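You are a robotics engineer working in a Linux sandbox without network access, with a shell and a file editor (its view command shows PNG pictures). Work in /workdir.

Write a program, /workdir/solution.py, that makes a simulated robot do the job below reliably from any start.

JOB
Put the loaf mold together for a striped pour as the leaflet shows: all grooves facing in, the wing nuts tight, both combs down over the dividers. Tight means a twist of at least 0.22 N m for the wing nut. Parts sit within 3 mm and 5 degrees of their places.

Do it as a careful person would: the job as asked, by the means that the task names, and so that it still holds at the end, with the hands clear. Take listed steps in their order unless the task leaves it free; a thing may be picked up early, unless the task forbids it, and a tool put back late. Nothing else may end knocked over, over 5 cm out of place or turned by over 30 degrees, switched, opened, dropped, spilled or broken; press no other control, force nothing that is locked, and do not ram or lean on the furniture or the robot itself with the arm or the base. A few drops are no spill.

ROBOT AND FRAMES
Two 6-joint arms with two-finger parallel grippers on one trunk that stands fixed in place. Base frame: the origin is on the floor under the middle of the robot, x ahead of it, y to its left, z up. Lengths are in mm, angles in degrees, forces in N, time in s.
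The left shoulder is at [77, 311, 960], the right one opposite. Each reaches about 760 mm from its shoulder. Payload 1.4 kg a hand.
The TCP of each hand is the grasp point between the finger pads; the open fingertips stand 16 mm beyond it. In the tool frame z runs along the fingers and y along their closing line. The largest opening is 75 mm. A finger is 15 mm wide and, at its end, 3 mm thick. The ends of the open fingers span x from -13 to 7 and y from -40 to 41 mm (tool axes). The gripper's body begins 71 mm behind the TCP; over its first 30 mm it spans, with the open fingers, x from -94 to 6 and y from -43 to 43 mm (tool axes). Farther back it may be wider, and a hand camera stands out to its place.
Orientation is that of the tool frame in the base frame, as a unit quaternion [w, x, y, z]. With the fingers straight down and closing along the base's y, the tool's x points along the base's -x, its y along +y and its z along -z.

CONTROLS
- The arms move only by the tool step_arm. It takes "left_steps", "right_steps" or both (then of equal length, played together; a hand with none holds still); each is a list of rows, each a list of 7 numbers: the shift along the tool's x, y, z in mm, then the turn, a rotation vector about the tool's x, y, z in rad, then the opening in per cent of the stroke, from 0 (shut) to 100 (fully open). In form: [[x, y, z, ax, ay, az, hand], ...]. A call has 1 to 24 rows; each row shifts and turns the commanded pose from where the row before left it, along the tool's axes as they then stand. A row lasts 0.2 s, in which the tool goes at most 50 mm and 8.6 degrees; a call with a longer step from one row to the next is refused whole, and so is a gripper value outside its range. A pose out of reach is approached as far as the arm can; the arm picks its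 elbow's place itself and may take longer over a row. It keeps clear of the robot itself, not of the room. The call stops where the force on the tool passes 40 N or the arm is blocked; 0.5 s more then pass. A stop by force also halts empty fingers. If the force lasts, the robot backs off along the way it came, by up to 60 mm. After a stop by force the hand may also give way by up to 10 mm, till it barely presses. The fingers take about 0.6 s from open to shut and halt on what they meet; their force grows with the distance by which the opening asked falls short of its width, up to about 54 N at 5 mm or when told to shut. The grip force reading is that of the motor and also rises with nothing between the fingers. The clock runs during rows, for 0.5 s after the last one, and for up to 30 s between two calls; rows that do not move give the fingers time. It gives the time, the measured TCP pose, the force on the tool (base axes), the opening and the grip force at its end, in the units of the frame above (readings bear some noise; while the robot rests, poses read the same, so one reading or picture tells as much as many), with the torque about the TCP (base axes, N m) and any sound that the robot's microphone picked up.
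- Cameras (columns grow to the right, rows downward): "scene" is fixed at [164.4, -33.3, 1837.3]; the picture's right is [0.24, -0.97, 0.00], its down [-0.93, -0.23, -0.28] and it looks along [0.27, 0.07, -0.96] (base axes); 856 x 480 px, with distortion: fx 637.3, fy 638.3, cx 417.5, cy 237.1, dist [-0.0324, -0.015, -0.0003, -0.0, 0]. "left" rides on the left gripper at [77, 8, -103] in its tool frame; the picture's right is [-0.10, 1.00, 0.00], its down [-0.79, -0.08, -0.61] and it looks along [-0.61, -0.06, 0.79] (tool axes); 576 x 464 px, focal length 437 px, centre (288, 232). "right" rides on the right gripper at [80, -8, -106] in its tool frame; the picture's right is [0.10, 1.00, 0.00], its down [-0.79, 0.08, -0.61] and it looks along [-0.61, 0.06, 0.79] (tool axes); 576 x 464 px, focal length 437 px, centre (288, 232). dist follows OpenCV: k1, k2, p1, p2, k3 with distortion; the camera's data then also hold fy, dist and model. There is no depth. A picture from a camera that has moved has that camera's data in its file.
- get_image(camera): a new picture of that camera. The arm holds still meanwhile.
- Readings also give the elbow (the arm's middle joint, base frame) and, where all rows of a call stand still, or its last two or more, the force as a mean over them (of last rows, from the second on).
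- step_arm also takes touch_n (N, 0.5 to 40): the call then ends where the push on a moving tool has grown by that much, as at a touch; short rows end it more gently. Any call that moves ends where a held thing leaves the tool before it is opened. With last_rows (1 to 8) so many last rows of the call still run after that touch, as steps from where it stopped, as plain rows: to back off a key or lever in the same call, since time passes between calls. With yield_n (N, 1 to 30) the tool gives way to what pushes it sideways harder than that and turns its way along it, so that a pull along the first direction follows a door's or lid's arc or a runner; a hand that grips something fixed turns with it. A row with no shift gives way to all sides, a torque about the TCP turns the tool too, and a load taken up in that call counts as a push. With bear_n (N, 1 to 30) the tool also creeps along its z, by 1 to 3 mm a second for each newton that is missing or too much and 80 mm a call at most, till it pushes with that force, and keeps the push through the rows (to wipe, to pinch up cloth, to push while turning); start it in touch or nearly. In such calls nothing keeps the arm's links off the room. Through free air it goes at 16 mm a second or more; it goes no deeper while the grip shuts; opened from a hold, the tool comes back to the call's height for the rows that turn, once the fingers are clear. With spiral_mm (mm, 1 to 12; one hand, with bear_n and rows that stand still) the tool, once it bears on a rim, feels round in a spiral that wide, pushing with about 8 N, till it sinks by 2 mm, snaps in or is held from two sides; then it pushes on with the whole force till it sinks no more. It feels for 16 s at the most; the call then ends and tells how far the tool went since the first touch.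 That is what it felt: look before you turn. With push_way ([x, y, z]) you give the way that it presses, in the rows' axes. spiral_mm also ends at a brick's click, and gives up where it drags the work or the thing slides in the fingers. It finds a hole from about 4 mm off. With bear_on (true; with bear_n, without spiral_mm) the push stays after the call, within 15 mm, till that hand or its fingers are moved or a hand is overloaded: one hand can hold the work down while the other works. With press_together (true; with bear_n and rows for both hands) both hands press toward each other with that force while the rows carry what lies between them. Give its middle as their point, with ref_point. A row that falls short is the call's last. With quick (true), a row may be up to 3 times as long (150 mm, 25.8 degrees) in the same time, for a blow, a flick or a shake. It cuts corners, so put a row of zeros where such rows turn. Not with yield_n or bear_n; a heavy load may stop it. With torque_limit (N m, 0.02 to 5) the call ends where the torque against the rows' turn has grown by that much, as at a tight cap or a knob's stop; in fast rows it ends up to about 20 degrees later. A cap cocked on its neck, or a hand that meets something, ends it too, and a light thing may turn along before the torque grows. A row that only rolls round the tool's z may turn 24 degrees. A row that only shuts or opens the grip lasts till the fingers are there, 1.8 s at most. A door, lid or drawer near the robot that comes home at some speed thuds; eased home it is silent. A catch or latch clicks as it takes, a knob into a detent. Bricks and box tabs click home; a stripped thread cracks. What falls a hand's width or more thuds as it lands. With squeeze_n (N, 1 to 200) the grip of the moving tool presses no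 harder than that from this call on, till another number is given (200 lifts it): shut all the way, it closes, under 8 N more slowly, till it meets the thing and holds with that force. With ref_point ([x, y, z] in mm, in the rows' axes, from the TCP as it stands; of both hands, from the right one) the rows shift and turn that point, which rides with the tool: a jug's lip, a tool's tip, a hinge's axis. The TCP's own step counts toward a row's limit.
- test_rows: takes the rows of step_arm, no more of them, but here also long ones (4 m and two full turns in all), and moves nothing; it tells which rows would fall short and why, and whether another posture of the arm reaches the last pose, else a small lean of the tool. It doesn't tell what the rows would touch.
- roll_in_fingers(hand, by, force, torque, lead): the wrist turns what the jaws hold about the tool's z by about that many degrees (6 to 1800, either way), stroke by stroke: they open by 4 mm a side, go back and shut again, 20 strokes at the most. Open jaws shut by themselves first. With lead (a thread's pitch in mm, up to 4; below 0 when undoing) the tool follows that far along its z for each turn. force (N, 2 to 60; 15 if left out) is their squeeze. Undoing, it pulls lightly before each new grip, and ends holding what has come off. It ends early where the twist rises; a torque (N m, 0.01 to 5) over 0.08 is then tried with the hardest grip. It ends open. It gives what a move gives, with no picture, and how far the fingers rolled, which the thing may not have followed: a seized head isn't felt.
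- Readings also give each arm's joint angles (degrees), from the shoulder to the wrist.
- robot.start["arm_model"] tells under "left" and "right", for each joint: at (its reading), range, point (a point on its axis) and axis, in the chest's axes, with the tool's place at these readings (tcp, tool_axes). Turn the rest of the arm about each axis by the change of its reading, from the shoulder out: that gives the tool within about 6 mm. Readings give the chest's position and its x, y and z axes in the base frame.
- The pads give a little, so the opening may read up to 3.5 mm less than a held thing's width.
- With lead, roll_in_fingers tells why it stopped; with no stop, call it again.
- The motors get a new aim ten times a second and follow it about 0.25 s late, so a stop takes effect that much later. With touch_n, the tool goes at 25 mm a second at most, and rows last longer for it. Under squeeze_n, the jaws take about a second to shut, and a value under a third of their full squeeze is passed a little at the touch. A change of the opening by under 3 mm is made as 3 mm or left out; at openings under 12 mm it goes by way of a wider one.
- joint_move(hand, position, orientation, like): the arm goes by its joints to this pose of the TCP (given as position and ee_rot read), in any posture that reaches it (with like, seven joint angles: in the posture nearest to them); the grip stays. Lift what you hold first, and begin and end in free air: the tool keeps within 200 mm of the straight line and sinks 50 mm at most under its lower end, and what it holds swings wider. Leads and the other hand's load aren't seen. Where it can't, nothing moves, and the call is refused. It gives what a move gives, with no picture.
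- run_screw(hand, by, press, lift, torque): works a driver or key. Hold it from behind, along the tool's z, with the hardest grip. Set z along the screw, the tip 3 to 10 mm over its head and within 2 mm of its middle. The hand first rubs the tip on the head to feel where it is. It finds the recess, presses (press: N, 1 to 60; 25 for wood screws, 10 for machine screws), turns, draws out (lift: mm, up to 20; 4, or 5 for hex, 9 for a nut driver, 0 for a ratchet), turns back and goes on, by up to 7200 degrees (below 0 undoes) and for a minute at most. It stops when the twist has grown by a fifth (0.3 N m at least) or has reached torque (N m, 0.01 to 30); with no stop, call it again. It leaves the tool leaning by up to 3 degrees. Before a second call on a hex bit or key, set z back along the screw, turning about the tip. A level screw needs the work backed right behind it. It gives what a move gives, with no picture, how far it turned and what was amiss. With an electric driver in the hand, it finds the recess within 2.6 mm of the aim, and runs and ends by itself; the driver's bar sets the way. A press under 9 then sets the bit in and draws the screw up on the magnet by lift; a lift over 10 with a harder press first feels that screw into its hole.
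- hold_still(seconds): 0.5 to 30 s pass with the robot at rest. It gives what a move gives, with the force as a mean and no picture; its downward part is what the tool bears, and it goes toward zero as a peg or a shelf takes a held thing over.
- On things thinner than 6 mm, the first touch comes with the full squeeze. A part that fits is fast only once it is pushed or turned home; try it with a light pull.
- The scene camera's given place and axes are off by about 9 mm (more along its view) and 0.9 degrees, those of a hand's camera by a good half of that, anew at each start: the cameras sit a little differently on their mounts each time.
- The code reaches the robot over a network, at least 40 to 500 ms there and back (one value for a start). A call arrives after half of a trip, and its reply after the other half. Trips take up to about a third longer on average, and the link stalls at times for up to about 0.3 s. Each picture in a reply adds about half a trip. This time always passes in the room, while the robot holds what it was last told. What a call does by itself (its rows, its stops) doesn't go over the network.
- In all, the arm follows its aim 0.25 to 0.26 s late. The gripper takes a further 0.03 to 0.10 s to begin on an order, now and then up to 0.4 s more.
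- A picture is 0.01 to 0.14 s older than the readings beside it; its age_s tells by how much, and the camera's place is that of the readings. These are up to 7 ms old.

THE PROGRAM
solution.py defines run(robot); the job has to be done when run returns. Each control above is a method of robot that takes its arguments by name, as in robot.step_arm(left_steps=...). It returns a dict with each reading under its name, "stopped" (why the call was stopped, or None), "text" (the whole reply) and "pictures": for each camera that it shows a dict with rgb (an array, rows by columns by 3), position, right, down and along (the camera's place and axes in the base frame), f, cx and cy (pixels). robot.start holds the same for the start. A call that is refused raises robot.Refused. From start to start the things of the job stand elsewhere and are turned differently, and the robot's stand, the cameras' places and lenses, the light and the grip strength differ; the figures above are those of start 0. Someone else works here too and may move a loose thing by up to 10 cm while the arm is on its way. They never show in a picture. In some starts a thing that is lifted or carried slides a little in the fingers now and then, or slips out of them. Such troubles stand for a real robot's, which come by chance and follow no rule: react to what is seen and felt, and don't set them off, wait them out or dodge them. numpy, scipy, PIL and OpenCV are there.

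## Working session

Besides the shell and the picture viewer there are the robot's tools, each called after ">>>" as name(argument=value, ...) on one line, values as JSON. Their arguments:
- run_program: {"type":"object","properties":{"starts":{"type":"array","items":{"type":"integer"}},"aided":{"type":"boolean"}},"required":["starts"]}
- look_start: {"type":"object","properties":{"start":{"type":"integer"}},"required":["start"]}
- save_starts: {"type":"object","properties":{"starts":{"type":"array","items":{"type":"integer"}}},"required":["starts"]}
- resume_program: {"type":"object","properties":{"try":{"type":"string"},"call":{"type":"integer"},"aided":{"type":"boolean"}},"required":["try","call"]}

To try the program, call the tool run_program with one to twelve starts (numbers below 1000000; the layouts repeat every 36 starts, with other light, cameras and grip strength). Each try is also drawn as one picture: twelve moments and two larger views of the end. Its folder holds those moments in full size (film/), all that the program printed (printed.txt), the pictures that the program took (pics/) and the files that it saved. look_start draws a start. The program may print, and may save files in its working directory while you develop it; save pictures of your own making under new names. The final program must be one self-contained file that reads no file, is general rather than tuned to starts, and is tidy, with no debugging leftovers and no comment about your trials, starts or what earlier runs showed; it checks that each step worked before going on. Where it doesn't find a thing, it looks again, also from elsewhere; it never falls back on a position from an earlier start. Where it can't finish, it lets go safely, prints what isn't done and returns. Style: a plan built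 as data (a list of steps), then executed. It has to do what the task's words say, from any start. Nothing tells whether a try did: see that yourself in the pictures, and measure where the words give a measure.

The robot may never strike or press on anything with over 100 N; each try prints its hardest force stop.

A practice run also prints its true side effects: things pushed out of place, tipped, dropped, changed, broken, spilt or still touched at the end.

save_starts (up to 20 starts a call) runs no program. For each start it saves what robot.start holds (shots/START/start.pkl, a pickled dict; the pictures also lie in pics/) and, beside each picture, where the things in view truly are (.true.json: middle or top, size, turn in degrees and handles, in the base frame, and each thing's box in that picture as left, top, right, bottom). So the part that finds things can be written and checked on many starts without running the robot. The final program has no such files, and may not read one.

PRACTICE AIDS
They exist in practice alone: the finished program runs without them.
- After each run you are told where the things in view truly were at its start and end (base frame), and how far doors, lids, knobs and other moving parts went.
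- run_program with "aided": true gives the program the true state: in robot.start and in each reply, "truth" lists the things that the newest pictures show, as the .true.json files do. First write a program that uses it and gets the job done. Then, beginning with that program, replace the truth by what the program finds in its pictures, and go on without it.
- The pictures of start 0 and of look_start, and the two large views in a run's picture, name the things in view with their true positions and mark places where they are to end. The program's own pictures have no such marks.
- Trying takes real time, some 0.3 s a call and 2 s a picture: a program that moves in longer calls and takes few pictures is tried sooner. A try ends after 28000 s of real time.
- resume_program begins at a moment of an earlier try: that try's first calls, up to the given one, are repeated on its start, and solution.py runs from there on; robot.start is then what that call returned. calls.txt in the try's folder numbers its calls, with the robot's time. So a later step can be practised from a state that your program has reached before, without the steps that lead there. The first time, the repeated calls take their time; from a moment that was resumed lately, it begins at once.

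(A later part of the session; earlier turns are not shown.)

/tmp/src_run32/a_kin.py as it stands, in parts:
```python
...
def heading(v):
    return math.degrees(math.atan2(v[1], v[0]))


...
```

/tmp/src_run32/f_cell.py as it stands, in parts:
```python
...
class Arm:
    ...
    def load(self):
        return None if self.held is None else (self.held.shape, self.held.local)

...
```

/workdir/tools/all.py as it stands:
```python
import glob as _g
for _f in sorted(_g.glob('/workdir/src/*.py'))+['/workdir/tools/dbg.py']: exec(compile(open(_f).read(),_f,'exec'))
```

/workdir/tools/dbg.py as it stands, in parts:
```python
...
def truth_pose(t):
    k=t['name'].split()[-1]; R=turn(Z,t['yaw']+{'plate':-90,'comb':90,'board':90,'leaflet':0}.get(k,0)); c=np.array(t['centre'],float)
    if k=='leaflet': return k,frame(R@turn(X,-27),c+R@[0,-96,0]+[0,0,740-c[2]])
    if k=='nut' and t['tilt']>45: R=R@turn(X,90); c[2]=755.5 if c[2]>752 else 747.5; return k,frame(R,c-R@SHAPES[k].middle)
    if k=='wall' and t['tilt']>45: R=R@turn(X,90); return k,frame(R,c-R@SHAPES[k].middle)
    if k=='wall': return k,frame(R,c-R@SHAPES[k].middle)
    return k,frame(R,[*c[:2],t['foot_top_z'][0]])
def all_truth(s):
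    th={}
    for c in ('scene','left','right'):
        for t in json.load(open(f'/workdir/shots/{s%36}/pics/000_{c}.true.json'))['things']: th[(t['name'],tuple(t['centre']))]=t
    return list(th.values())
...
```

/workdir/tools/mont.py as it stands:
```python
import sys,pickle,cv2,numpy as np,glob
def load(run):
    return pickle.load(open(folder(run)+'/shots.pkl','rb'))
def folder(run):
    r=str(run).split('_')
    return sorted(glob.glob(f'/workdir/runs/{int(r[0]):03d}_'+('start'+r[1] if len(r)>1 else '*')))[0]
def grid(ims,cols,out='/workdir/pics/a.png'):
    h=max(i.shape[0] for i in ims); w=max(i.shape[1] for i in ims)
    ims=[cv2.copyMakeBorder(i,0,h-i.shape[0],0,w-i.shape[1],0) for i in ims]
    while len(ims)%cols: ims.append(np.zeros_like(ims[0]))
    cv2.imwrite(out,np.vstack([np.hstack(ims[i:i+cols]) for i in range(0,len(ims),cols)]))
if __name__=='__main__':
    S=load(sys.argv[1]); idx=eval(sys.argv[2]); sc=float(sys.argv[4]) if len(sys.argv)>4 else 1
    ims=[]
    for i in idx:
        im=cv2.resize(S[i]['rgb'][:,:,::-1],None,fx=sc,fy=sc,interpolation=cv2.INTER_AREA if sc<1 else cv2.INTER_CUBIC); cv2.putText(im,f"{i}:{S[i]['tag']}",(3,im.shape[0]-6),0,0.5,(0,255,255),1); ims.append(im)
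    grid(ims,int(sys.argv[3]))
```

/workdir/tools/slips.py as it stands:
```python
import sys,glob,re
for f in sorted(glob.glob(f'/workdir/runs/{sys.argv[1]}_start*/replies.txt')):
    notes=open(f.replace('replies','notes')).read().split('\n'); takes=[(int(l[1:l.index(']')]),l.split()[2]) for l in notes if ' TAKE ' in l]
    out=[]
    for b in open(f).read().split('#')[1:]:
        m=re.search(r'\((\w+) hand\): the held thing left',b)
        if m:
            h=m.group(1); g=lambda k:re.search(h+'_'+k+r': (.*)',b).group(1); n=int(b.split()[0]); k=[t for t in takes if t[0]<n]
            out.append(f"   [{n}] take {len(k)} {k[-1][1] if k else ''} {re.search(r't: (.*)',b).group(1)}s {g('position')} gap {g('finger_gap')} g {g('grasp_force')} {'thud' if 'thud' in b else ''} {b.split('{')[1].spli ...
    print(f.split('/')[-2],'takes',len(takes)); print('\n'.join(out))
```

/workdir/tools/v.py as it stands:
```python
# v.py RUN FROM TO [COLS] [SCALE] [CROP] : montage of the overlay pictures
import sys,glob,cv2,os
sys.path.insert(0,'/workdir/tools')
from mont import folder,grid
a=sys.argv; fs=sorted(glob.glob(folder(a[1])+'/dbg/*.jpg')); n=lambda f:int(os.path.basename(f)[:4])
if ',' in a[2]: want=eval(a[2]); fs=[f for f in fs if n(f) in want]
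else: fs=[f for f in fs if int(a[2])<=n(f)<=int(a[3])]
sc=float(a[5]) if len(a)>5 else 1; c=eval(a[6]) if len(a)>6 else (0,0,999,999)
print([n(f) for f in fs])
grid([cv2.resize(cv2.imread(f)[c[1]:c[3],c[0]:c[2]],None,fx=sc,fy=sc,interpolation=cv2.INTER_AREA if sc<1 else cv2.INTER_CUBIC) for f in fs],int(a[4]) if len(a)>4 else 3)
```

```bash
cd /workdir && cat src/e_space.py src/f_cell.py
```

```text
# ---------------------------------------------------------------- free space

STAND = np.array([[[-75, -415, 808], [166, 415, 896]], [[-70, -45, 896], [15, 45, 1400]], [[-110, -150, 1330], [90, 150, 1600]]], float)
NO_BOXES = np.zeros((0, 15))
NEXT, AFTER = [1, 2, 0], [2, 0, 1]


def placed(boxes, T):
    """Boxes as rows of centre, half size and axes."""
    return np.hstack([apply(T, boxes.mean(1)), (boxes[:, 1] - boxes[:, 0]) / 2, np.tile(T[:3, :3].ravel(), (len(boxes), 1))])


def tops(rows):
    return rows[:, 2] + (np.abs(rows[:, 12:]) * rows[:, 3:6]).sum(1)


def separation(A, B, enough=40.0):
    """The least distance between two sets of boxes, up to `enough`; below 0 they overlap."""
    Rb = B[:, 6:].reshape(-1, 3, 3)
    outside = np.maximum(np.abs((A[None, :, :3] - B[:, None, :3]) @ Rb) - B[:, None, 3:6], 0)
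    j, i = np.nonzero(np.sqrt((outside ** 2).sum(-1)) - np.sqrt((A[:, 3:6] ** 2).sum(1)) < enough)
    if not len(i):
        return enough
    Ra, a, b = A[i, 6:].reshape(-1, 3, 3), A[i, 3:6, None], B[j, None, 3:6]
    R = Ra.transpose(0, 2, 1) @ Rb[j]
    t = Ra.transpose(0, 2, 1) @ (B[j, :3] - A[i, :3])[..., None]
    Q = np.abs(R)
    faces_a = np.abs(t[..., 0]) - a[..., 0] - (Q * b).sum(2)
    faces_b = np.abs((t * R).sum(1)) - b[:, 0] - (Q * a).sum(1)
    crossed = (np.abs(t[:, AFTER] * R[:, NEXT] - t[:, NEXT] * R[:, AFTER]) - a[:, NEXT] * Q[:, AFTER] - a[:, AFTER] * Q[:, NEXT]
               - b[..., NEXT] * Q[..., AFTER] - b[..., AFTER] * Q[..., NEXT] - 0.01) / np.sqrt(np.maximum(1 - R ** 2, 1e-6))
    return min(enough, float(np.maximum(np.maximum(faces_a, faces_b).max(1), crossed.max((1, 2))).min()))


class Table:
    """The table top, found by where the wood begins. Walls stand behind it and to its right, clear of the robot."""

    SIZE, CELL, LOW, STEP = np.array([700, 1260]), 5, np.array([100, -820]), 12

    def __init__(self):
        x, y = np.meshgrid(np.arange(self.LOW[0], 800, self.CELL), np.arange(self.LOW[1], 600, self.CELL), indexing='ij')
        self.points = np.stack([x, y, np.full(x.shape, TABLE)], -1)
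        self.wood, self.weight, self.near, self.right = np.zeros(x.shape), np.ones(x.shape), None, None

    def add(self, view, weight):
        uv, shown = view.project(self.points), view.shows(self.points)
        weight = lookup(np.float32(weight * np.ones(view.size[::-1])), uv) * shown
        self.wood += weight * (lookup(view.share['wood'] + view.share['blue'], uv) - 0.5)
        self.weight += weight
        mean, step = self.wood / self.weight, np.repeat([-1, 1], self.STEP)
        along_x, along_y = (np.correlate(profile, step)[:count] for profile, count in ((mean[:, 70:].sum(1), 45), (mean[40:].sum(0), 56)))
        self.near, self.right = self.LOW + self.CELL * (np.array([along_x.argmax(), along_y.argmax()]) + self.STEP - 0.5)

    def inset(self, points):
        """How far points lie inside the table's edges."""
        p = np.asarray(points)[..., :2] - [self.near, self.right]
        return np.minimum(p, self.SIZE - p).min(-1)

    def boxes(self):
        far, left = np.array([self.near, self.right]) + self.SIZE
        return placed(np.array([[[self.near - 30, self.right, TABLE - 60], [far, left + 30, TABLE]],
                                [[-FAR, self.right - 300, 0], [far, self.right + 5, 2000]],
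                                [[far, self.right, 0], [far + 300, left, 2000]],
                                [[0, left + 130, 0], [far, left + 400, 2000]]]), np.eye(4))


def links(hand, q):
    """Boxes round the shoulder, upper arm, forearm and wrist."""
    _, points, axes = chain(hand, q)
    rows = []
    for a, b, half in ((points[0] - 60 * Z, points[0] + Z, 42), (points[1], points[2], 42), (points[2], points[3], 46), (points[3], points[4], 50)):
        way = unit(b - a)
        R = np.column_stack([np.cross(axes[1], way), axes[1], way])
        rows.append(np.concatenate([(a + b) / 2, [half, half, np.linalg.norm(b - a) / 2 + 35], R.ravel()]))
    return np.array(rows)


class Space:
    """What one arm has to keep clear of."""

    def __init__(self, arm, obstacles):
        self.arm, self.obstacles = arm, obstacles

    def room(self, q, gap, load=None, enough=40.0):
        """Clearance of the whole arm at these joint readings; `load` is a carried (shape, pose in the hand)."""
        T = self.arm.tool.place(q)
        own = links(self.arm.hand, q)
        hand = placed(self.arm.hull(gap), T)
        if load is not None:
            hand = np.vstack([hand, placed(load[0].hull, T @ load[1])])
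        return min(separation(np.vstack([hand, own[2:]]), self.obstacles, enough), separation(hand, own[:2], enough) + 10)

    def grazing(self):
        """The same space for fingertips that are meant to come down to the table or a board."""
        rows = self.obstacles.copy()
        rows[tops(rows) < TABLE + BOARD_THICK + 3, 2] -= 4
        return Space(self.arm, rows)

    def fits(self, T, gap, margin):
        q = self.arm.tool.solve(T)
        return slack(q) > 3 and self.room(q, gap, None, margin + 1) > margin

    def route(self, start, goal, gap, load, table, margin):
        """Joint waypoints from start to goal, or None. Close to either end, less clearance is asked for.

        If a table is given, the hand stays over it."""
        tool = self.arm.tool
        ends = [(tool.place(q), self.room(q, gap, load)) for q in (start, goal)]
        inset = table and min([75] + [table.inset(end[:3, 3]) for end, _ in ends]) - 15

        def passable(a, b):
            n = int(np.abs(b - a) @ [0.5, 0.5, 0.4, 0.25, 0.2, 0.15]) + 2
            for s in np.random.default_rng(0).permutation(np.linspace(0, 1, n)):
                q = a + s * (b - a)
                T = tool.place(q)
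                need = min([margin] + [room - 2 + 0.12 * np.dot(apart(T, end), [1, 1]) for end, room in ends])
                if (table and table.inset(T[:3, 3]) < inset) or self.room(q, gap, load, need + 1) < need:
                    return False
            return True

        nodes = [start, goal]
        for q, (T, _) in zip((start, goal), ends):
            inward = unit((shoulder(self.arm.hand) - T[:3, 3]) * [1, 1, 0])
            for up, back in ((35, 0), (70, 0), (110, 0), (160, 0), (40, 40), (80, 60), (140, 70), (200, 90), (60, -60), (170, -70), (240, -60)):
                nodes.append(tool.solve(shifted(T, up * Z + back * inward)))
        rng = np.random.default_rng(0)
        for extra in (0, 25, 60):
            nodes = [q for q in nodes[2:] + [(start + goal) / 2 + rng.normal([0, -10, -5, 0, 0, 0], [25, 15, 20, 20, 20, 40]) for _ in range(extra)]
                     if slack(q) > 2 and self.room(q, gap, load) > min(margin, ends[0][1] + 5, ends[1][1] + 5)]
            nodes = [start, goal] + nodes
            path = shortest(nodes, passable)
            if path:
                return path
        return None


def shortest(nodes, passable):
    """The shortest chain from the first node to the second; links are tested only when they come up."""
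    Q = np.array(nodes) * [1, 1, 1, 0.5, 0.5, 0.25]
    cost = np.linalg.norm(Q[:, None] - Q[None], axis=-1) + 8
    good = set()
    for _ in range(150):
        distance, before = dijkstra(cost, indices=0, return_predecessors=True)
        if not np.isfinite(distance[1]):
            return None
        order = [1]
        while order[0]:
            order.insert(0, before[order[0]])
        for i, j in zip(order, order[1:]):
            if (i, j) not in good and not passable(nodes[i], nodes[j]):
                cost[i, j] = cost[j, i] = 0
                break
            good.add((i, j))
        else:
            return [nodes[i] for i in order[1:]]
    return None


# ---------------------------------------------------------------- moving and looking

class Trouble(Exception):
    """A step did not go as planned."""


class NoWay(Trouble):
    """No clear route was found."""


def read_frame(reply, hand):
    w, x, y, z = reply[hand + '_ee_rot']
    return frame(Rotation.from_quat([x, y, z, w]).as_matrix(), reply[hand + '_position'])


def read_joints(reply, hand):
    q = inverse(hand, read_frame(reply, hand))
    return np.delete(reply[hand + '_joint angles'], 2) if q is None else q


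def aim_after(stop, aims, measured):
    """The commanded pose once a call has stopped: after a touch it stays on its row's line."""
    row = re.search(r"row (\d+).*row's line", stop)
    if not row:
        return measured
    before, aim = aims[int(row[1]) - 1:int(row[1]) + 1]
    way = (aim - before)[:3, 3] + 1e-6 * Z
    return shifted(aim, way * ((measured - aim)[:3, 3] @ way) / (way @ way))


def scene_view(picture):
    return View(picture, Thing('camera', camera_frame(picture)), colour_cast(picture['rgb']))


class Arm:
    """One arm: where it is, where it was told to be, and what it holds."""

    DEAD_BAND = np.array([0.2, 0.33, 0.22, 0.18, 0.22, 0.2])
    DROOP = np.array([0, 0.7, 0.7, 0.7, 0.7, 0])

    def __init__(self, hand, start, belief):
        self.hand, self.held, self.grip, self.hulls, self.fixes, self.tries = hand, None, None, {}, 0, 0
        self.tool = belief.add(Tool(hand, read_joints(start, hand)), np.diag(Tool.SPREAD ** 2))
        picture = start['pictures'][hand]
        self.camera = belief.add(Thing('camera', inv(read_frame(start, hand)) @ camera_frame(picture), self.tool), spread(6, 0.3))
        self.casts, self.lens = [colour_cast(picture['rgb'])], Lens(picture, None)
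        self.aim, self.opening, self.gap, self.squeeze = read_frame(start, hand), STROKE, start[hand + '_finger_gap'], 0.0

    @property
    def T(self):
        return self.tool.T

    @property
    def q(self):
        return self.tool.q

    @property
    def load(self):
        return None if self.held is None else (self.held.shape, self.held.local)

    @property
    def taken(self):
        """The move that took the held part, with the grip as it has turned out."""
        return Move(0.0, self, self.held, Grip(inv(self.held.local), self.grip.way, self.grip.width), self.held.T)

    def hull(self, gap):
        if round(gap) not in self.hulls:
            self.hulls[round(gap)] = gripper_shape(round(gap), self.camera.local[:3, 3]).hull
        return self.hulls[round(gap)]

    def boxes(self, q=None, gap=None):
        q = self.q if q is None else q
        T = self.tool.place(q)
        rows = [links(self.hand, q), placed(self.hull(gap or self.gap), T)]
        return np.vstack(rows + ([placed(self.held.shape.hull, T @ self.held.local)] if self.held else []))

    def droop(self, q):
        """By how much the joints hang behind their aim under the load in the hand."""
        T, points, axes = chain(self.hand, q)
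        return self.DROOP * self.tool.load * 0.00981 * (np.cross(T[:3, 3] - points, Z) * axes).sum(1)


class Cell:
    """The robot, and what it knows of the table."""

    def __init__(self, robot):
        self.robot, self.belief, self.things = robot, Belief(), []
        self.arms = {hand: Arm(hand, robot.start, self.belief) for hand in SIDE}
        self.reply, self.view, self.table, self.rng = robot.start, None, Table(), np.random.default_rng(0)
        self.fixtures, self.clues, self.unseen, self.unknown = [], [], NO_BOXES, NO_BOXES
        self.site, self.watched, self.surveyed = None, False, False
        self.table.add(scene_view(robot.start['pictures']['scene']), 1.0)

    def other(self, arm):
        return self.arms[OTHER[arm.hand]]

    def all(self, kind):
        return [thing for thing in self.things if thing.kind == kind]

    @property
    def base(self):
        return self.all('base')[0]

    def seated(self, kind):
        return [thing for thing in self.all(kind) if thing.seat]

    def loose(self, kind):
        return [thing for thing in self.all(kind) if not thing.parent]

    def occupant(self, seat):
        return next((thing for thing in self.things if thing.seat is seat), None)

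    def floor(self, xy):
        """The height of the table, a board, the base or a fitted wall under these places."""
        z = np.full(len(xy), TABLE + BOARD_THICK / 2 * (len(self.all('board')) < 2))
        for slab in self.all('board') + self.all('base') + self.seated('wall'):
            x, y, height = slab.shape.hull[0, 1]
            z[(np.abs((xy - slab.T[:2, 3]) @ slab.T[:2, :2]) < [x, y]).all(1)] = TABLE + height + BASE_THICK * bool(slab.seat)
        return z

    def add(self, thing, S):
        self.things.append(thing)
        return self.belief.add(thing, S)

    def forget(self, thing):
        self.things.remove(thing)
        self.belief.remove(thing)

    def obstacles(self, without=()):
        rows = [placed(STAND, np.eye(4)), self.table.boxes(), self.unseen, *self.fixtures]
        rows += [placed(t.shape.hull, t.T) for t in self.things if t not in without and not t.held]
        return np.vstack(rows)

    def swept(self):
        """The room that the base needs on its way to its site."""
        way = [] if self.site is None else stations(self.base.T, self.site, 30.0)
        return [placed(self.base.shape.hull + [[-8, -8, 0], [8, 8, 0]], T) for T in way]

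    def space(self, arm, without=(), alone=False):
        """Free space for an arm; `alone` assumes that the other one has made way."""
        rows = self.obstacles(without)
        if not alone:
            rows = np.vstack([rows, self.other(arm).boxes() + np.array([0] * 3 + [8] * 3 + [0] * 9)])
        return Space(arm, rows)

    def send(self, orders, **options):
        """Play lists of (commanded frame, opening in mm), one per arm. Gives the reason for a stop, or None."""
        count = max(len(rows) for rows in orders.values())
        for first in range(0, count, 24):
            steps, aims = {}, {arm: [arm.aim] for arm in orders}
            for arm, rows in orders.items():
                steps[arm.hand + '_steps'] = []
                for k in range(first, min(first + 24, count)):
                    T, opening = rows[min(k, len(rows) - 1)]
                    steps[arm.hand + '_steps'].append([*map(float, twist(inv(arm.aim) @ T)), float(np.clip(opening / STROKE * 100, 0, 100))])
                    arm.aim, arm.opening = T, opening
                    aims[arm].append(T)
            self.reply = self.robot.step_arm(**steps, **options)
            for arm in self.arms.values():
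                self.belief.follow(arm.tool, read_joints(self.reply, arm.hand))
                arm.gap, arm.squeeze = self.reply[arm.hand + '_finger_gap'], self.reply[arm.hand + '_grasp_force']
            if self.reply['stopped']:
                for arm in orders:
                    arm.aim = aim_after(self.reply['stopped'], aims[arm], read_frame(self.reply, arm.hand))
                return self.reply['stopped']
        return None

    def rows_through(self, arm, waypoints, speed, opening=None):
        """Rows along joint waypoints, leading each joint by its dead band and its droop. Also gives the last lead."""
        opening = arm.opening if opening is None else opening
        aim = inverse(arm.hand, arm.aim)
        lead = np.clip(aim - arm.q - arm.droop(arm.q), -arm.DEAD_BAND, arm.DEAD_BAND)
        rows, here = [], arm.q
        for q in waypoints:
            share = np.minimum(np.abs(q - here) / 0.12, 1)
            lead = lead + share * (np.sign(q - here) * arm.DEAD_BAND - lead)
            goal = q + lead + arm.droop(q)
            rows += [(T, opening) for T in joint_line(arm.hand, aim, goal, speed)]
            aim, here = goal, q
        return rows, lead

    def go(self, plans, speed=35.0, opening=None, free=True, **options):
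        """Move arms through their joint waypoints. In `free` air, whatever they miss by corrects later aims."""
        made = {arm: self.rows_through(arm, waypoints, speed, opening) for arm, waypoints in plans.items()}
        stopped = self.send({arm: rows for arm, (rows, _) in made.items()}, **options)
        for arm, (_, lead) in made.items():
            if free and not stopped:
                arm.aim = between(arm.aim, forward(arm.hand, arm.q + lead + arm.droop(arm.q)), 0.6)
        return stopped

    def line(self, arm, T, step=12.0):
        """Joint waypoints on the straight way to a true pose."""
        mm, degrees = apart(arm.T, T)
        n = max(1, math.ceil(max(mm / step, degrees / 6)))
        waypoints = [arm.tool.solve(between(arm.T, T, (k + 1) / n)) for k in range(n)]
        if min(slack(q) for q in waypoints) < 0:
            raise Trouble('a straight move leads out of reach')
        return waypoints

    def slide(self, arm, T, step=12.0, opening=None, free=True, **options):
        return self.go({arm: self.line(arm, T, step)}, 35.0, opening, free, **options)

    def travel(self, arm, goal, opening=None, without=()):
        """Go round everything to these joint readings."""
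        gap = arm.gap if opening is None else max(arm.gap, opening)
        space, table = self.space(arm, without), self.table if arm.held else None
        route = next(filter(None, (space.route(arm.q, goal, gap, arm.load, *terms) for terms in ((table, 25), (table, 16), (None, 11)))), None)
        if route is None:
            raise NoWay(f'no way for the {arm.hand} arm')
        stopped = self.go({arm: route}, 35.0, opening)
        if stopped:
            raise Trouble(f'the {arm.hand} arm stopped: {stopped}')

    def fingers(self, arm, opening, **options):
        return self.send({arm: [(arm.aim, opening)] * 4}, **options)

    def solids(self, but=None):
        solids = [(gripper_shape(arm.gap, None), arm.T) for arm in self.arms.values()]
        return solids + [(t.shape, t.T) for t in self.things if t is not but]

    def picture(self, arm):
        picture = self.robot.get_image(camera=arm.hand)['pictures'][arm.hand]
        if len(arm.casts) < 9:
            arm.casts.append(colour_cast(picture['rgb']))
        return View(picture, arm.camera, np.median(arm.casts, 0))

    def check_mount(self, arm, view):
        """The fingers in the picture tell where the camera truly sits."""
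        fingers = Thing('fingers', np.eye(4), arm.tool)
        fingers.shape = gripper_shape(arm.gap)
        found, take = self.belief.measure(view, fingers, [], Trace(view, fingers.shape, fingers.T, []))
        if found.support > 0.6:
            take()

    def regard(self, view):
        """Fit everything known that the view shows, the plainest first. Gives each thing's match."""
        solids = self.solids()
        traces = {t: Trace(view, t.shape, t.T, [s for s in solids if s[0] is not t.shape or np.abs(s[1] - t.T).max() > 0]) for t in self.things}
        shown = [t for t in self.things if traces[t].seen > 8]
        doubts = {t: traces[t].doubt(self.belief.covariance(t, view.camera)) for t in shown}
        matches = {}
        for thing in sorted(shown, key=lambda t: (doubts[t] + 2) / traces[t].seen):
            solids = self.solids(thing)
            trace = Trace(view, thing.shape, thing.T, solids)
            if trace.seen < 8 + 2 * min(10, trace.doubt(self.belief.covariance(thing, view.camera)) if trace.count else 0):
                continue
            found, take = self.belief.measure(view, thing, solids, trace)
            found.good = found.support > 0.55 and found.surprise < 40
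            if found.good:
                take()
                thing.misses = 0
            elif found.seen > 25 and found.support < 0.4:
                thing.misses += 1
            matches[thing] = found
        return matches

    def look(self, arm):
        return self.regard(self.picture(arm))


def joint_line(hand, a, b, speed):
    """Tool frames between two sets of joint angles, spaced to suit a row."""
    n = 1
    while True:
        frames = [forward(hand, a + (b - a) * k / n) for k in range(n + 1)]
        worst = max(max(mm / speed, degrees / 8) for mm, degrees in map(apart, frames, frames[1:]))
        if worst <= 1:
            return frames[1:]
        n = max(n + 1, int(n * min(worst, 4)))
```

```bash
cd /workdir && tools/m 32_125 470 560 | cut -c1-200; tools/m 32_125 900 1400 | grep -v -E "examine|cover|line up|at grip" | cut -c1-200 | head -70
```

```text
[475] line up [-1.41 0.65 72. 0.3 0.29 -0.09] 1.59
[477] line up [-0.75 -0.59 71.35 -0.05 0.06 0.01] 0.96
[479] line up [-1.13 -0.23 71.99 -0.01 0.17 -0.01] 1.15
[481] line up [ 0.12 0.45 72.97 0.22 -0.1 0.08] 0.53
[483] engage [ 0.39 -0.31 66.58 -0.11 -0.04 0.01] [-3.46 -3.39] p[356.7 90.5 888.4] F[ 0.1 0.6 -0.7] gap 11.6 g 53.0 
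[485] sunk [ 0.56 -0.25 0.12 -0.11 -0.09 0.06] [0.05 0.19] p[356.5 90.4 821.9] F[ 1.8 -0.2 2.9] gap 11.6 g 52.9 
[485] centre [ 0.08 -0.02 0. ]
[490] seated [ 0.04 -0.32 0.44 -0.11 -0.06 -0.7 ]
[490] STEP 8 start wing nut 1 cpu 226
[490] TAKE nut right [ 275.37 -483.87 749.71] lean 8 [ 0. 0. -1.] 35.0
[493] follow nut 0.53 False
[493] follow nut 0.54 False
[495] follow nut 0.5 False
[495] follow nut 0.5 False
[496] TROUBLE lost sight of a nut
[496] RECOVER lost sight of a nut ['nut']
[502] cover ['nut']
[504] found nut [ 275.78 -484.09 749.33] 50 1.0 0.96 29 3
[504] examine nut [ 275.78 -484.09 751.33]
[507] examine nut [ 275.87 -483.85 752.18]
[509] TAKE nut right [ 275.69 -483.92 749.69] lean 4 [ 0.03 0.02 -1. ] 35.0
[518] at grip [ 0.23 0.37 0.01 -0.14 -0.28 -0.02]
[520] shut p[ 275.3 -482.6 758.1] F[-0.4 -0.2 0. ] gap 34.3 g 14.8 
[521] lifted p[ 275.9 -482.9 803.5] F[ 0.8 -0.8 -0.3] gap 34.3 g 14.3 
[522] in hand [-0.06 -1.71 1.11 0.05 -0.28 0.38]
[522] START wing nut 1
[531] line up [ 0.63 -0.17 3.86 0.01 0.04 -0. ] 0.65
[534] pressed [-0.05 -0.19 -0.88 0.23 -0.03 0.04] p[423.7 -93. 855.3] F[ 0.2 -1. 2.4] gap 34.3 g 14.2 
[539] started [-0.02 -0.07 -0.78 0.07 -0.06 -0.17]
[539] STEP 9 tighten wing nut 1 cpu 234
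[539] TIGHTEN wing nut 1 right 0 -115 75 115
[545] wings True 1.2 skew 0 height -0.75 roll -89 gap 34.0
[546] stroke -104 p[424.5 -93.6 856.1] F[-0.4 0.7 0.2] gap 34.0 g 26.4 
[552] wings True 1.5 skew 0 height -0.71 roll 76 gap 34.0
[554] stroke -104 p[424.1 -92.8 857.2] F[2. 0.8 0.6] gap 34.0 g 26.4 
[560] wings True 1.3 skew 1 height -1.15 roll 76 gap 34.0
[900] stroke -94 p[303.5 -97.1 853.3] F[-0.2 -0.7 0.7] gap 34.0 g 31.4 
[906] wings True 1.3 skew 2 height -4.65 roll 86 gap 34.3
[908] stroke -95 p[303.8 -96.6 853.1] F[-1. -0.9 0.7] gap 34.3 g 26.2 
[914] wings True 1.4 skew 2 height -5.17 roll 85 gap 34.0
[916] stroke -95 p[303.7 -97.3 852.2] F[-1.4 -0.1 0.3] gap 34.0 g 31.2 
[922] wings True 0.9 skew 2 height -5.63 roll 85 gap 34.0
[924] stroke -94 p[303. -96.1 850.9] F[-0.4 0.6 1.3] gap 34.0 g 31.0 
[930] wings True 0.8 skew 2 height -6.17 roll 86 gap 34.0
[931] stroke 21 p[302.4 -95. 851.1] F[ 0.4 1.2 -0.7] gap 34.0 g 30.9 stopped in row 18 (right hand): the torque grew by 
[936] wings True 0.4 skew 2 height -6.38 roll 101 gap 13.5
[937] wind 98.0 p[301.7 -95.6 851.6] F[-0.2 0.2 -0.9] gap 13.2 g 53.3 
[938] wind 94.7 p[301.6 -95.7 851.7] F[ 1.6 -0.6 0.1] gap 13.2 g 52.8 
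[939] wind 91.2 p[301.3 -95.7 851.6] F[ 0.6 -1.9 -0.3] gap 13.2 g 53.0 
[940] wind 87.8 p[301.6 -95.8 851.6] F[ 0. -1.5 -0.5] gap 13.2 g 53.4 
[941] wind 84.4 p[301.5 -96.1 851.7] F[ 0.3 -0.9 -0.7] gap 13.2 g 52.9 
[942] wind 80.5 p[301.3 -96.4 851.7] F[ 1.9 -2.1 -0.2] gap 12.9 g 53.7 
[943] wind 76.9 p[301.3 -96.4 851.6] F[ 1.1 -1.8 -0.3] gap 13.2 g 53.3 
[944] wind 73.1 p[301.2 -96.5 851.7] F[ 1.6 -1. 0.5] gap 13.2 g 52.5 
[945] wind 69.6 p[301.1 -96.6 851.7] F[ 1.4 -1.2 -0.7] gap 13.2 g 53.1 
[946] wind 65.9 p[300.7 -96.7 851.6] F[ 1.4 -1.2 0.9] gap 13.2 g 53.0 
[950] tight 0.55
[950] STEP 14 start wing nut 4 cpu 252
[950] SWEEP nut [ 190.56 -110.83 748.11] [185.65 -70.72 748.38]
[950] TAKE nut right [ 190.56 -110.83 748.11] lean 29 [ 0.02 -1. 0.03] 9.0
[960] swept [ 0.31 0.41 -0.09 -0.57 -0.4 -0.27] p[196. -93.5 761.7] F[-0.5 -0.3 0.3] gap 9.9 g 0.1 
[964] follow nut 0.62 False
[964] follow nut 0.63 False
[964] TROUBLE lost sight of a nut
[964] RECOVER lost sight of a nut ['nut']
[1028] found nut [ 368.06 -350.51 772.59] 3 0.09 0.86 29 9
[1069] DRAW comb [ 415.09 -343.27 767.41] [ 489.09 -341.63 748.5 ]
[1069] TAKE comb right [ 415.09 -343.27 767.41] lean 16 [-0. -0. -1.] 8.0
[1077] shut p[ 409.6 -343.9 790.4] F[-0.1 0.5 1.1] gap 6.9 g 52.9 
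[1083] TAKE nut right [ 367.85 -349.91 766.12] lean 24 [ 0.3 0.95 -0.06] 35.0
[1085] follow nut 0.2 False
[1085] follow nut 0.46 False
[1086] TROUBLE lost sight of a nut
[1086] RECOVER lost sight of a nut ['nut']
[1188] TROUBLE cannot find every nut
[1188] RECOVER cannot find every nut []
[1198] found nut [185.12 -76.06 743.84] 6 -0.52 0.91 49 12
[1200] TROUBLE no nut can be taken hold of
[1200] RECOVER no nut can be taken hold of []
[1204] TROUBLE no nut can be taken hold of
[1204] RECOVER no nut can be taken hold of []
[1208] TROUBLE no nut can be taken hold of
[1208] RECOVER no nut can be taken hold of []
[1212] TROUBLE no nut can be taken hold of
[1212] RECOVER no nut can be taken hold of []
[1216] TROUBLE no nut can be taken hold of
[1216] RECOVER no nut can be taken hold of []
[1220] TROUBLE no nut can be taken hold of
[1220] RECOVER no nut can be taken hold of []
[1224] TROUBLE no nut can be taken hold of
[1224] STOPPED start wing nut 4 no nut can be taken hold of
```

```bash
cd /workdir && tools/m 32_125 90 300 | grep -E "STEP|TAKE|PUT|TROUBLE|found|lifted|SWEEP" | cut -c1-200; grep -n "left the" runs/032_start125/replies.txt | head; python tools/slips.py 32 2>&1 | tail -50 | cut -c1-200
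```

```text
[99] lifted p[ 354. -483. 806.6] F[-0.9 0.9 -0.2] gap 11.2 g 15.1 
[100] PUT nut [ 415.84 -494.74 747.65]
[108] TAKE nut right [ 405.95 -488.39 745.78] lean 7 [0.05 0.86 0.5 ] 11.5
[118] lifted p[ 408.5 -490.7 807.9] F[-0.7 1.4 -1.2] gap 8.6 g 35.4 
[119] PUT nut [ 375.07 -473.65 747.65]
[127] TAKE nut right [ 367.48 -478.42 747.28] lean 48 [-0.27 0.96 0.01] 35.0
[137] lifted p[ 361. -484.4 801.6] F[ 0.2 -0.2 -0.7] gap 33.7 g 14.8 
[138] PUT nut [ 275.91 -480.75 740. ]
[146] TAKE nut right [ 308.07 -421.71 755.79] lean 0 [-0. 1. 0.] 11.5
[156] lifted p[ 313.5 -422.2 816.4] F[-0.7 0.5 -0.3] gap 10.9 g 15.6 
[157] PUT nut [ 385.2 -492.46 747.65]
[165] TAKE nut right [ 376.96 -489.18 746.48] lean 21 [0.3 0.95 0.05] 11.5
[175] lifted p[ 378.9 -487.8 808.1] F[ 0.2 0.3 -1.4] gap 8.6 g 24.7 
[176] PUT nut [ 470.01 -487.3 747.65]
[184] TAKE nut right [ 463.69 -480.64 746.84] lean 24 [-0.27 0.96 0.02] 35.0
[194] lifted p[ 458.1 -477.9 801.5] F[ 0.9 0.1 -0.3] gap 33.7 g 14.7 
[195] PUT nut [ 356.12 -477.56 747.63]
[203] TAKE nut right [ 347.81 -482.44 747.43] lean 36 [-0.27 0.96 -0.02] 35.0
[217] lifted p[ 343.7 -489.8 800.6] F[-0.4 -0.6 0. ] gap 33.7 g 14.8 
[218] PUT nut [ 279.58 -386.81 748. ]
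[227] TAKE nut right [ 186.42 -265.91 748.24] lean 31 [-0.02 1. 0.02] 11.5
[241] lifted p[ 195.5 -275.6 807.1] F[ 0.9 -0.2 -1. ] gap 8.6 g 26.7 
[242] PUT nut [ 327.94 -459.07 747.65]
[250] TAKE nut right [ 322.34 -466.42 747.21] lean 36 [-0.27 0.96 0.03] 35.0
[260] lifted p[ 319.2 -475.1 802.9] F[ 0.5 0.1 -1. ] gap 33.7 g 15.4 
[261] PUT nut [ 379.23 -511.75 740. ]
[269] STEP 2 draw the base within reach cpu 197
[288] STEP 3 stand up the remaining wing nuts cpu 199
[288] TAKE divider right [ 396.18 -206.72 790.99] lean 12 [-0. -0. -1.] 3.0
1892:stopped in row 3 (right hand): the held thing left the tool; the commanded pose is now the measured one
```

```bash
cd /workdir && tools/m 32_125 0 99 | cut -c1-170 | tail -32; tools/m 32_125 288 330 | cut -c1-170; cat tools/off.py; python - <<'E'
import json
for s in range(36):
    t=json.load(open(f'/workdir/shots/{s}/pics/000_scene.true.json'))
    if s==17: print(t if isinstance(t,list) else t.keys())
    break
E
```

```text
[39] found wall [373.98 304.01 782.52] -3 1.0 0.95 141 1
[39] found board [372.87 275.7 743.99] -3 1.0 0.96 191 24
[39] examine wall [ 565.41 -157.21 787. ]
[41] examine wall [ 656.56 -118.72 787. ]
[44] cover ['wall', 'nut']
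[46] found wall [468.81 487.95 775.92] 153 1.0 0.96 116 0
[46] examine nut [615.81 62.12 761.6 ]
[48] examine nut [ 686.09 -327.96 761.6 ]
[50] cover ['nut']
[52] examine nut [ 583.75 -179.04 761.6 ]
[54] found leaflet [622.93 -28.47 873.44] -90 0.87 1.0 106 4
[54] examine nut [ 631.13 -117.16 761.6 ]
[56] cover ['nut']
[58] examine nut [ 183.31 -263.88 761.6 ]
[60] found nut [ 183.79 -265.05 746.5 ] 88 -0.02 0.97 44 3
[60] examine plate [305.33 233.79 784.64]
[63] examine wall [469.27 487.87 777.83]
[65] examine nut [ 184.01 -264.78 748.54]
[67] examine leaflet [624.83 -33.53 875.4 ]
[69] REPORT [off 10] +leaflet[625. -34.] table 172.5,-632.5
[69] STEP 1 stand up the wing nuts cpu 69
[69] TAKE nut right [225.1 28.59 749.13] lean 12 [0.01 1. 0.06] 11.5
[76] at grip [-0.44 0.33 -0.72 0. 0.01 0.02]
[78] shut p[228.5 23.8 765.8] F[-0.6 0. 0. ] gap 8.6 g 30.3 
[79] lifted p[229.1 23.8 809.3] F[ 0. 0.1 -1.4] gap 8.6 g 30.3 
[80] in hand [ 3.17 0.58 1.92 11.9 -1.01 -1.48]
[80] PUT nut [ 362.79 -481.8 747.65]
[85] down [-0.01 0.38 0.03 0.23 0.09 -0.1 ] p[ 358.7 -480.1 764.6] F[-0.7 0.2 1.3] gap 8.6 g 30.7 
[89] TAKE nut right [ 352.52 -477.86 747.16] lean 7 [-0.21 0.98 -0.05] 11.5
[96] at grip [-0.3 0.35 0.03 -0.18 -0.24 0.07]
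[98] shut p[ 353.5 -482.2 762.7] F[-0.2 0.3 0.5] gap 11.2 g 15.0 
[99] lifted p[ 354. -483. 806.6] F[-0.9 0.9 -0.2] gap 11.2 g 15.1 
[288] base [-2.36 -1.91 -0.05 0.02 0.06 -0.01]
[288] STEP 3 stand up the remaining wing nuts cpu 199
[288] DRAW divider [ 396.18 -206.72 790.99] [ 441.18 -207.43 748.49]
[288] TAKE divider right [ 396.18 -206.72 790.99] lean 12 [-0. -0. -1.] 3.0
[295] at grip [0.97 0.48 0. 0.08 0.28 0.12]
[296] shut p[ 390.6 -205.1 825.4] F[0. 0.3 1.9] gap 2.3 g 52.8 
[302] STEP 4 fit long wall 1 cpu 210
[302] TAKE wall left [372.32 303.13 783.75] lean 20 [-0. -0. -1.] 22.0
[309] at grip [ 0.4 -0.35 -0.09 -0.1 0.11 0. ]
[310] shut p[366.9 303.8 807.6] F[0.4 0.4 0.8] gap 21.8 g 53.0 
[311] lifted p[365.2 302.7 862.9] F[ 1.6 0.2 -3.6] gap 21.8 g 52.8 
[312] in hand [ 0.53 -0.11 0.35 0.04 -0.14 0.21]
[312] INSERT long wall 1
[321] line up [-0.49 0.08 81.27 -0.03 0.27 -0.06] 0.52
[323] engage [-0.18 0.9 71.86 0.14 0.24 -0.04] [-4.69 -5.59] p[424.1 -11.1 891.4] F[ 0. -0.3 -2.9] gap 21.8 g 52.5 
[325] sunk [ 0.19 1.19 62.8 0.15 0.1 0.02] [62.99 62.61] p[424.3 -11.3 882.4] F[-0.3 -0.2 -0.9] gap 21.8 g 53.5 stopped 
[329] line up [-1.65 -1. 73.45 -0.31 0.66 0.03] 1.94
# offline: exec(open('/workdir/tools/off.py').read())
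import sys
sys.modules['sol']=sys.modules['__main__']
exec(open('/workdir/tools/all.py').read()); exec(open('/workdir/tools/dev.py').read()); Cell.regard=_regard
def shot(run,n):
    raw,pic,hand=pickle.load(open(folder(run)+f'/dbg/{n:04d}.pkl','rb')); cell=undump(raw)[0]; arm=cell.arms[hand]
    return cell,arm,View(pic,arm.camera,np.median(arm.casts,0))
```

```bash
cd /workdir && sed -n 1885,1896p runs/032_start125/replies.txt | cut -c1-200; cat > /tmp/nuts.py <<'E'
exec(open('/workdir/tools/off.py').read())
for s in range(36):
    out=[]
    for t in all_truth(s):
        k,T=truth_pose(t)
        if k=='nut': out.append(f"({T[0,3]:.0f},{T[1,3]:.0f},{heading(T[:3,0]):.0f})")
    print(s,' '.join(out))
E
python /tmp/nuts.py; grep -n "nut" runs/032_start125/notes.txt | sed -n 1,12p | cut -c1-150
```

```text
right_finger_gap: 14.2
right_grasp_force: 8.9
right_joint angles: [-22.4, 23.2, 0.0, 141.7, 8.8, 105.0, -86.4]
right_elbow: [175.0, -347.0, 1203.1]
right joints allow a turn about the tool's z of: [220.0, -30.0]
chest position: [-0.1, -0.1, 959.9]
chest axes: [[1.0, 0.0, 0.0], [0.0, 1.0, -0.0001], [0.0, 0.0001, 1.0]]
stopped in row 3 (right hand): the held thing left the tool; the commanded pose is now the measured one
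#143 step_arm {'right_steps': 1}
t: 375.8
left_position: [386.7, 473.9, 1009.6]
left_ee_rot: [-0.028, 0.135, 0.977, 0.162]
0 (491,-343,34) (312,-346,76) (651,-186,-111) (315,-175,73)
1 (430,-238,-103) (360,-503,170) (317,-148,45) (258,-449,136)
2 (269,-285,2) (239,-39,-76) (474,-305,-105)
3 (633,-42,-71) (290,-145,34) (385,-503,165) (486,-499,-152)
4 (631,-389,-93) (451,-302,142) (382,-193,-155) (466,-400,150)
5 (375,93,-127) (330,-254,-81) (480,-316,-79) (306,-127,-122)
6 (276,276,-12) (268,-85,158) (372,-357,-144) (519,-329,158)
7 (286,-381,-27) (275,-169,-96) (364,-455,-93) (401,-172,40)
8 (265,-86,137) (209,-449,-155) (206,-217,67) (308,-494,174)
9 (218,-373,-169) (188,-146,80) (316,-258,-172) (205,2,124)
10 (358,105,23) (382,-362,114) (367,-2,143) (340,-39,-101)
11 (350,-338,51) (419,65,-104) (379,-115,86) (547,-361,77)
12 (279,-43,-40) (338,17,-128) (382,-404,117) (266,-174,-100)
13 (304,-203,18) (609,-454,-154) (303,-137,-8)
14 (419,87,81) (371,-29,167) (575,-463,-91) (457,-414,-70)
15 (563,-466,-161) (367,-391,35) (424,-129,128) (626,-438,97)
16 (322,-282,-42) (378,-434,-151) (264,-413,42) (514,-419,12)
17 (200,-270,-93) (239,17,-138) (190,-122,142) (319,-427,-89)
18 (338,-357,-21) (406,-488,-12) (317,-480,96) (327,-188,137)
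19 (308,-92,26) (366,-362,0) (293,-246,79) (487,-405,139)
20 (293,-403,13) (294,-481,163) (222,-312,3) (385,-513,-35)
21 (362,-118,-152) (396,-173,-58) (498,-383,-159) (365,-350,172)
22 (362,-361,26) (311,-479,86) (258,-247,-103) (273,-383,146)
23 (393,-166,26) (425,11,-33) (489,-354,47) (375,-257,-178)
24 (224,101,177) (438,-327,125) (258,47,-171) (297,-324,-67)
25 (235,-379,-70) (397,-447,-50) (210,-462,62) (326,-484,-127)
26 (402,-176,-168) (401,-76,172) (405,-502,-169) (402,-279,-141)
27 (329,-105,70) (256,-325,115) (272,-415,-115)
28 (298,92,22) (433,-453,-12) (563,-473,-135) (304,-94,-100)
29 (239,-426,-75) (410,-447,-13) (473,-435,58) (297,-441,65)
30 (247,-219,-139) (291,-417,-132) (344,-434,94)
31 (388,-361,126) (324,-284,-170) (327,-185,-100)
32 (384,-221,66) (286,-123,-8) (335,-185,-31) (274,-413,-9)
33 (665,-121,-122) (372,-370,2) (459,-420,39) (544,-423,-29)
34 (293,-35,104) (252,-256,-85) (327,-177,-57) (244,-134,144)
35 (521,-401,38) (413,-400,104) (343,-240,60) (468,-361,-172)
14:[22]    votes nut [0.] [2.47 2.81]
15:[22]    found nut [229.9   26.75 752.29] 42 -0.07 0.9 35 1
19:[27]    votes nut [0.] [2.2  2.25]
20:[27]    found nut [ 309.24 -424.36  754.67] 91 -0.05 0.97 37 3
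23:[29]    votes nut [0.] [4.65 2.81]
24:[29]    votes nut [0.] [2.38 2.08]
25:[29]    found nut [ 189.56 -110.59  750.39] 144 -0.03 0.93 36 0
26:[29]   cover ['divider', 'comb', 'plate', 'wall', 'board', 'nut']
43:[35]    votes nut [0.] [5.23 4.53]
53:[37]    votes nut [0.] [7.37 6.55]
54:[37]    votes nut [0.] [3.34 3.33]
55:[37]   cover ['plate', 'wall', 'board', 'nut']
```

```bash
cd /workdir && python tools/v.py 32_125 955 990 4 0.6; tools/m 32_125 960 1000 | cut -c1-150; grep -E "^(96|97|98|99)[0-9] " runs/032_start125/looks.txt | cut -c1-200
```

```text
[956, 958, 964, 974, 976, 978, 980, 982, 984, 987, 989]
[960] swept [ 0.31 0.41 -0.09 -0.57 -0.4 -0.27] p[196. -93.5 761.7] F[-0.5 -0.3 0.3] gap 9.9 g 0.1 
[964] follow nut 0.62 False
[964] follow nut 0.63 False
[964] TROUBLE lost sight of a nut
[964] RECOVER lost sight of a nut ['nut']
[972] cover ['nut']
[974] examine nut [ 338.58 -135.09 761.6 ]
[976] examine nut [ 305.65 -145.08 761.6 ]
[978] cover ['nut']
[980] examine nut [498.99 -0.6 761.6 ]
[982] examine nut [433.72 26.8 761.6 ]
[984] cover ['nut']
[987] examine nut [ 177.36 -133.38 761.6 ]
[989] examine nut [318.16 26.68 761.6 ]
[992] cover ['nut']
[994] examine nut [475.07 -19.3 761.6 ]
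[996] examine nut [ 437.26 -136.54 761.6 ]
[998] cover ['nut']
[1000] examine nut [181.42 -79.73 761.6 ]
964 start wing nut 4 bas0:0.79/51/1 nut4:0.51/63/10! boa12:0.89/10/1
974 start wing nut 4 wal12:0.98/130/2 bas0:0.97/103/0 boa8:0.98/49/1 div4:0.92/19/0 pla2:0.88/17/1 div1:0.87/11/0
976 start wing nut 4 wal10:0.95/130/0 div1:0.88/82/0 pla2:0.94/84/0 div4:0.95/92/0 wal12:0.96/112/1 boa8:0.87/77/1 bas0:0.99/82/0 nut3:0.96/55/1 nut15:0.90/46/0 lea13:1.00/37/0
978 start wing nut 4 wal12:0.83/158/2 bas0:0.87/117/1 wal10:0.93/113/1 pla2:0.98/94/1 boa8:1.00/79/0 div1:0.98/60/1 nut3:0.91/48/1 nut15:0.96/51/0 pla9:0.97/27/0
980 start wing nut 4 wal12:0.98/151/3 bas0:0.84/118/1 wal10:0.92/115/2 pla2:0.97/72/0 boa8:0.96/54/1 nut3:0.89/42/0 boa11:0.98/32/1 div4:0.90/27/1 nut14:0.92/23/0 div5:0.87/13/0 pla9:1.00/9/0 nut15:0.
982 start wing nut 4 wal10:0.94/168/4 lea13:1.00/102/4 pla2:0.99/29/3 boa11:0.99/20/1
984 start wing nut 4 wal10:0.93/243/3 pla9:0.98/161/1 bas0:0.82/79/5 boa11:0.99/59/1 wal12:0.61/25/0 lea13:1.00/32/2
987 start wing nut 4 wal12:0.92/206/1 bas0:0.95/118/2 pla2:0.98/123/0 boa11:0.92/67/3 pla9:0.96/63/5 div4:0.90/67/0 div1:0.95/54/1 nut14:0.91/40/1 boa8:1.00/42/0 nut3:0.78/37/0 div5:0.82/26/0
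989 start wing nut 4 bas0:0.91/67/1 boa8:1.00/60/2 wal12:0.92/32/0 div4:0.98/28/0 div1:0.80/15/0 nut3:1.00/9/0
992 start wing nut 4 wal12:0.99/165/5 wal10:0.92/168/0 pla9:0.91/139/1 pla2:0.96/126/0 boa11:0.99/91/1 bas0:1.00/55/0 nut14:0.89/48/0 nut15:0.73/34/0 lea13:1.00/16/0
994 start wing nut 4 wal12:0.91/169/2 wal10:0.89/111/0 div5:0.90/104/1 div4:0.99/100/0 bas0:0.55/81/2 pla2:0.96/70/1 boa8:0.91/61/0 div1:0.97/63/0 com7:1.00/50/0 nut14:0.83/36/0 nut3:0.71/36/0 pla9:0.
996 start wing nut 4 wal10:0.99/155/3 bas0:0.90/87/1 lea13:1.00/74/1 pla2:0.96/48/0 boa8:0.92/36/0 nut15:0.95/34/0 wal12:0.80/24/1
998 start wing nut 4 wal12:0.94/140/2 div4:0.99/148/2 wal10:0.95/121/0 div1:0.99/133/2 div5:0.99/105/0 pla2:0.94/85/0 lea13:1.00/89/3 bas0:0.81/78/1 nut15:0.92/50/0 nut3:0.92/49/1 boa8:0.98/35/1
```

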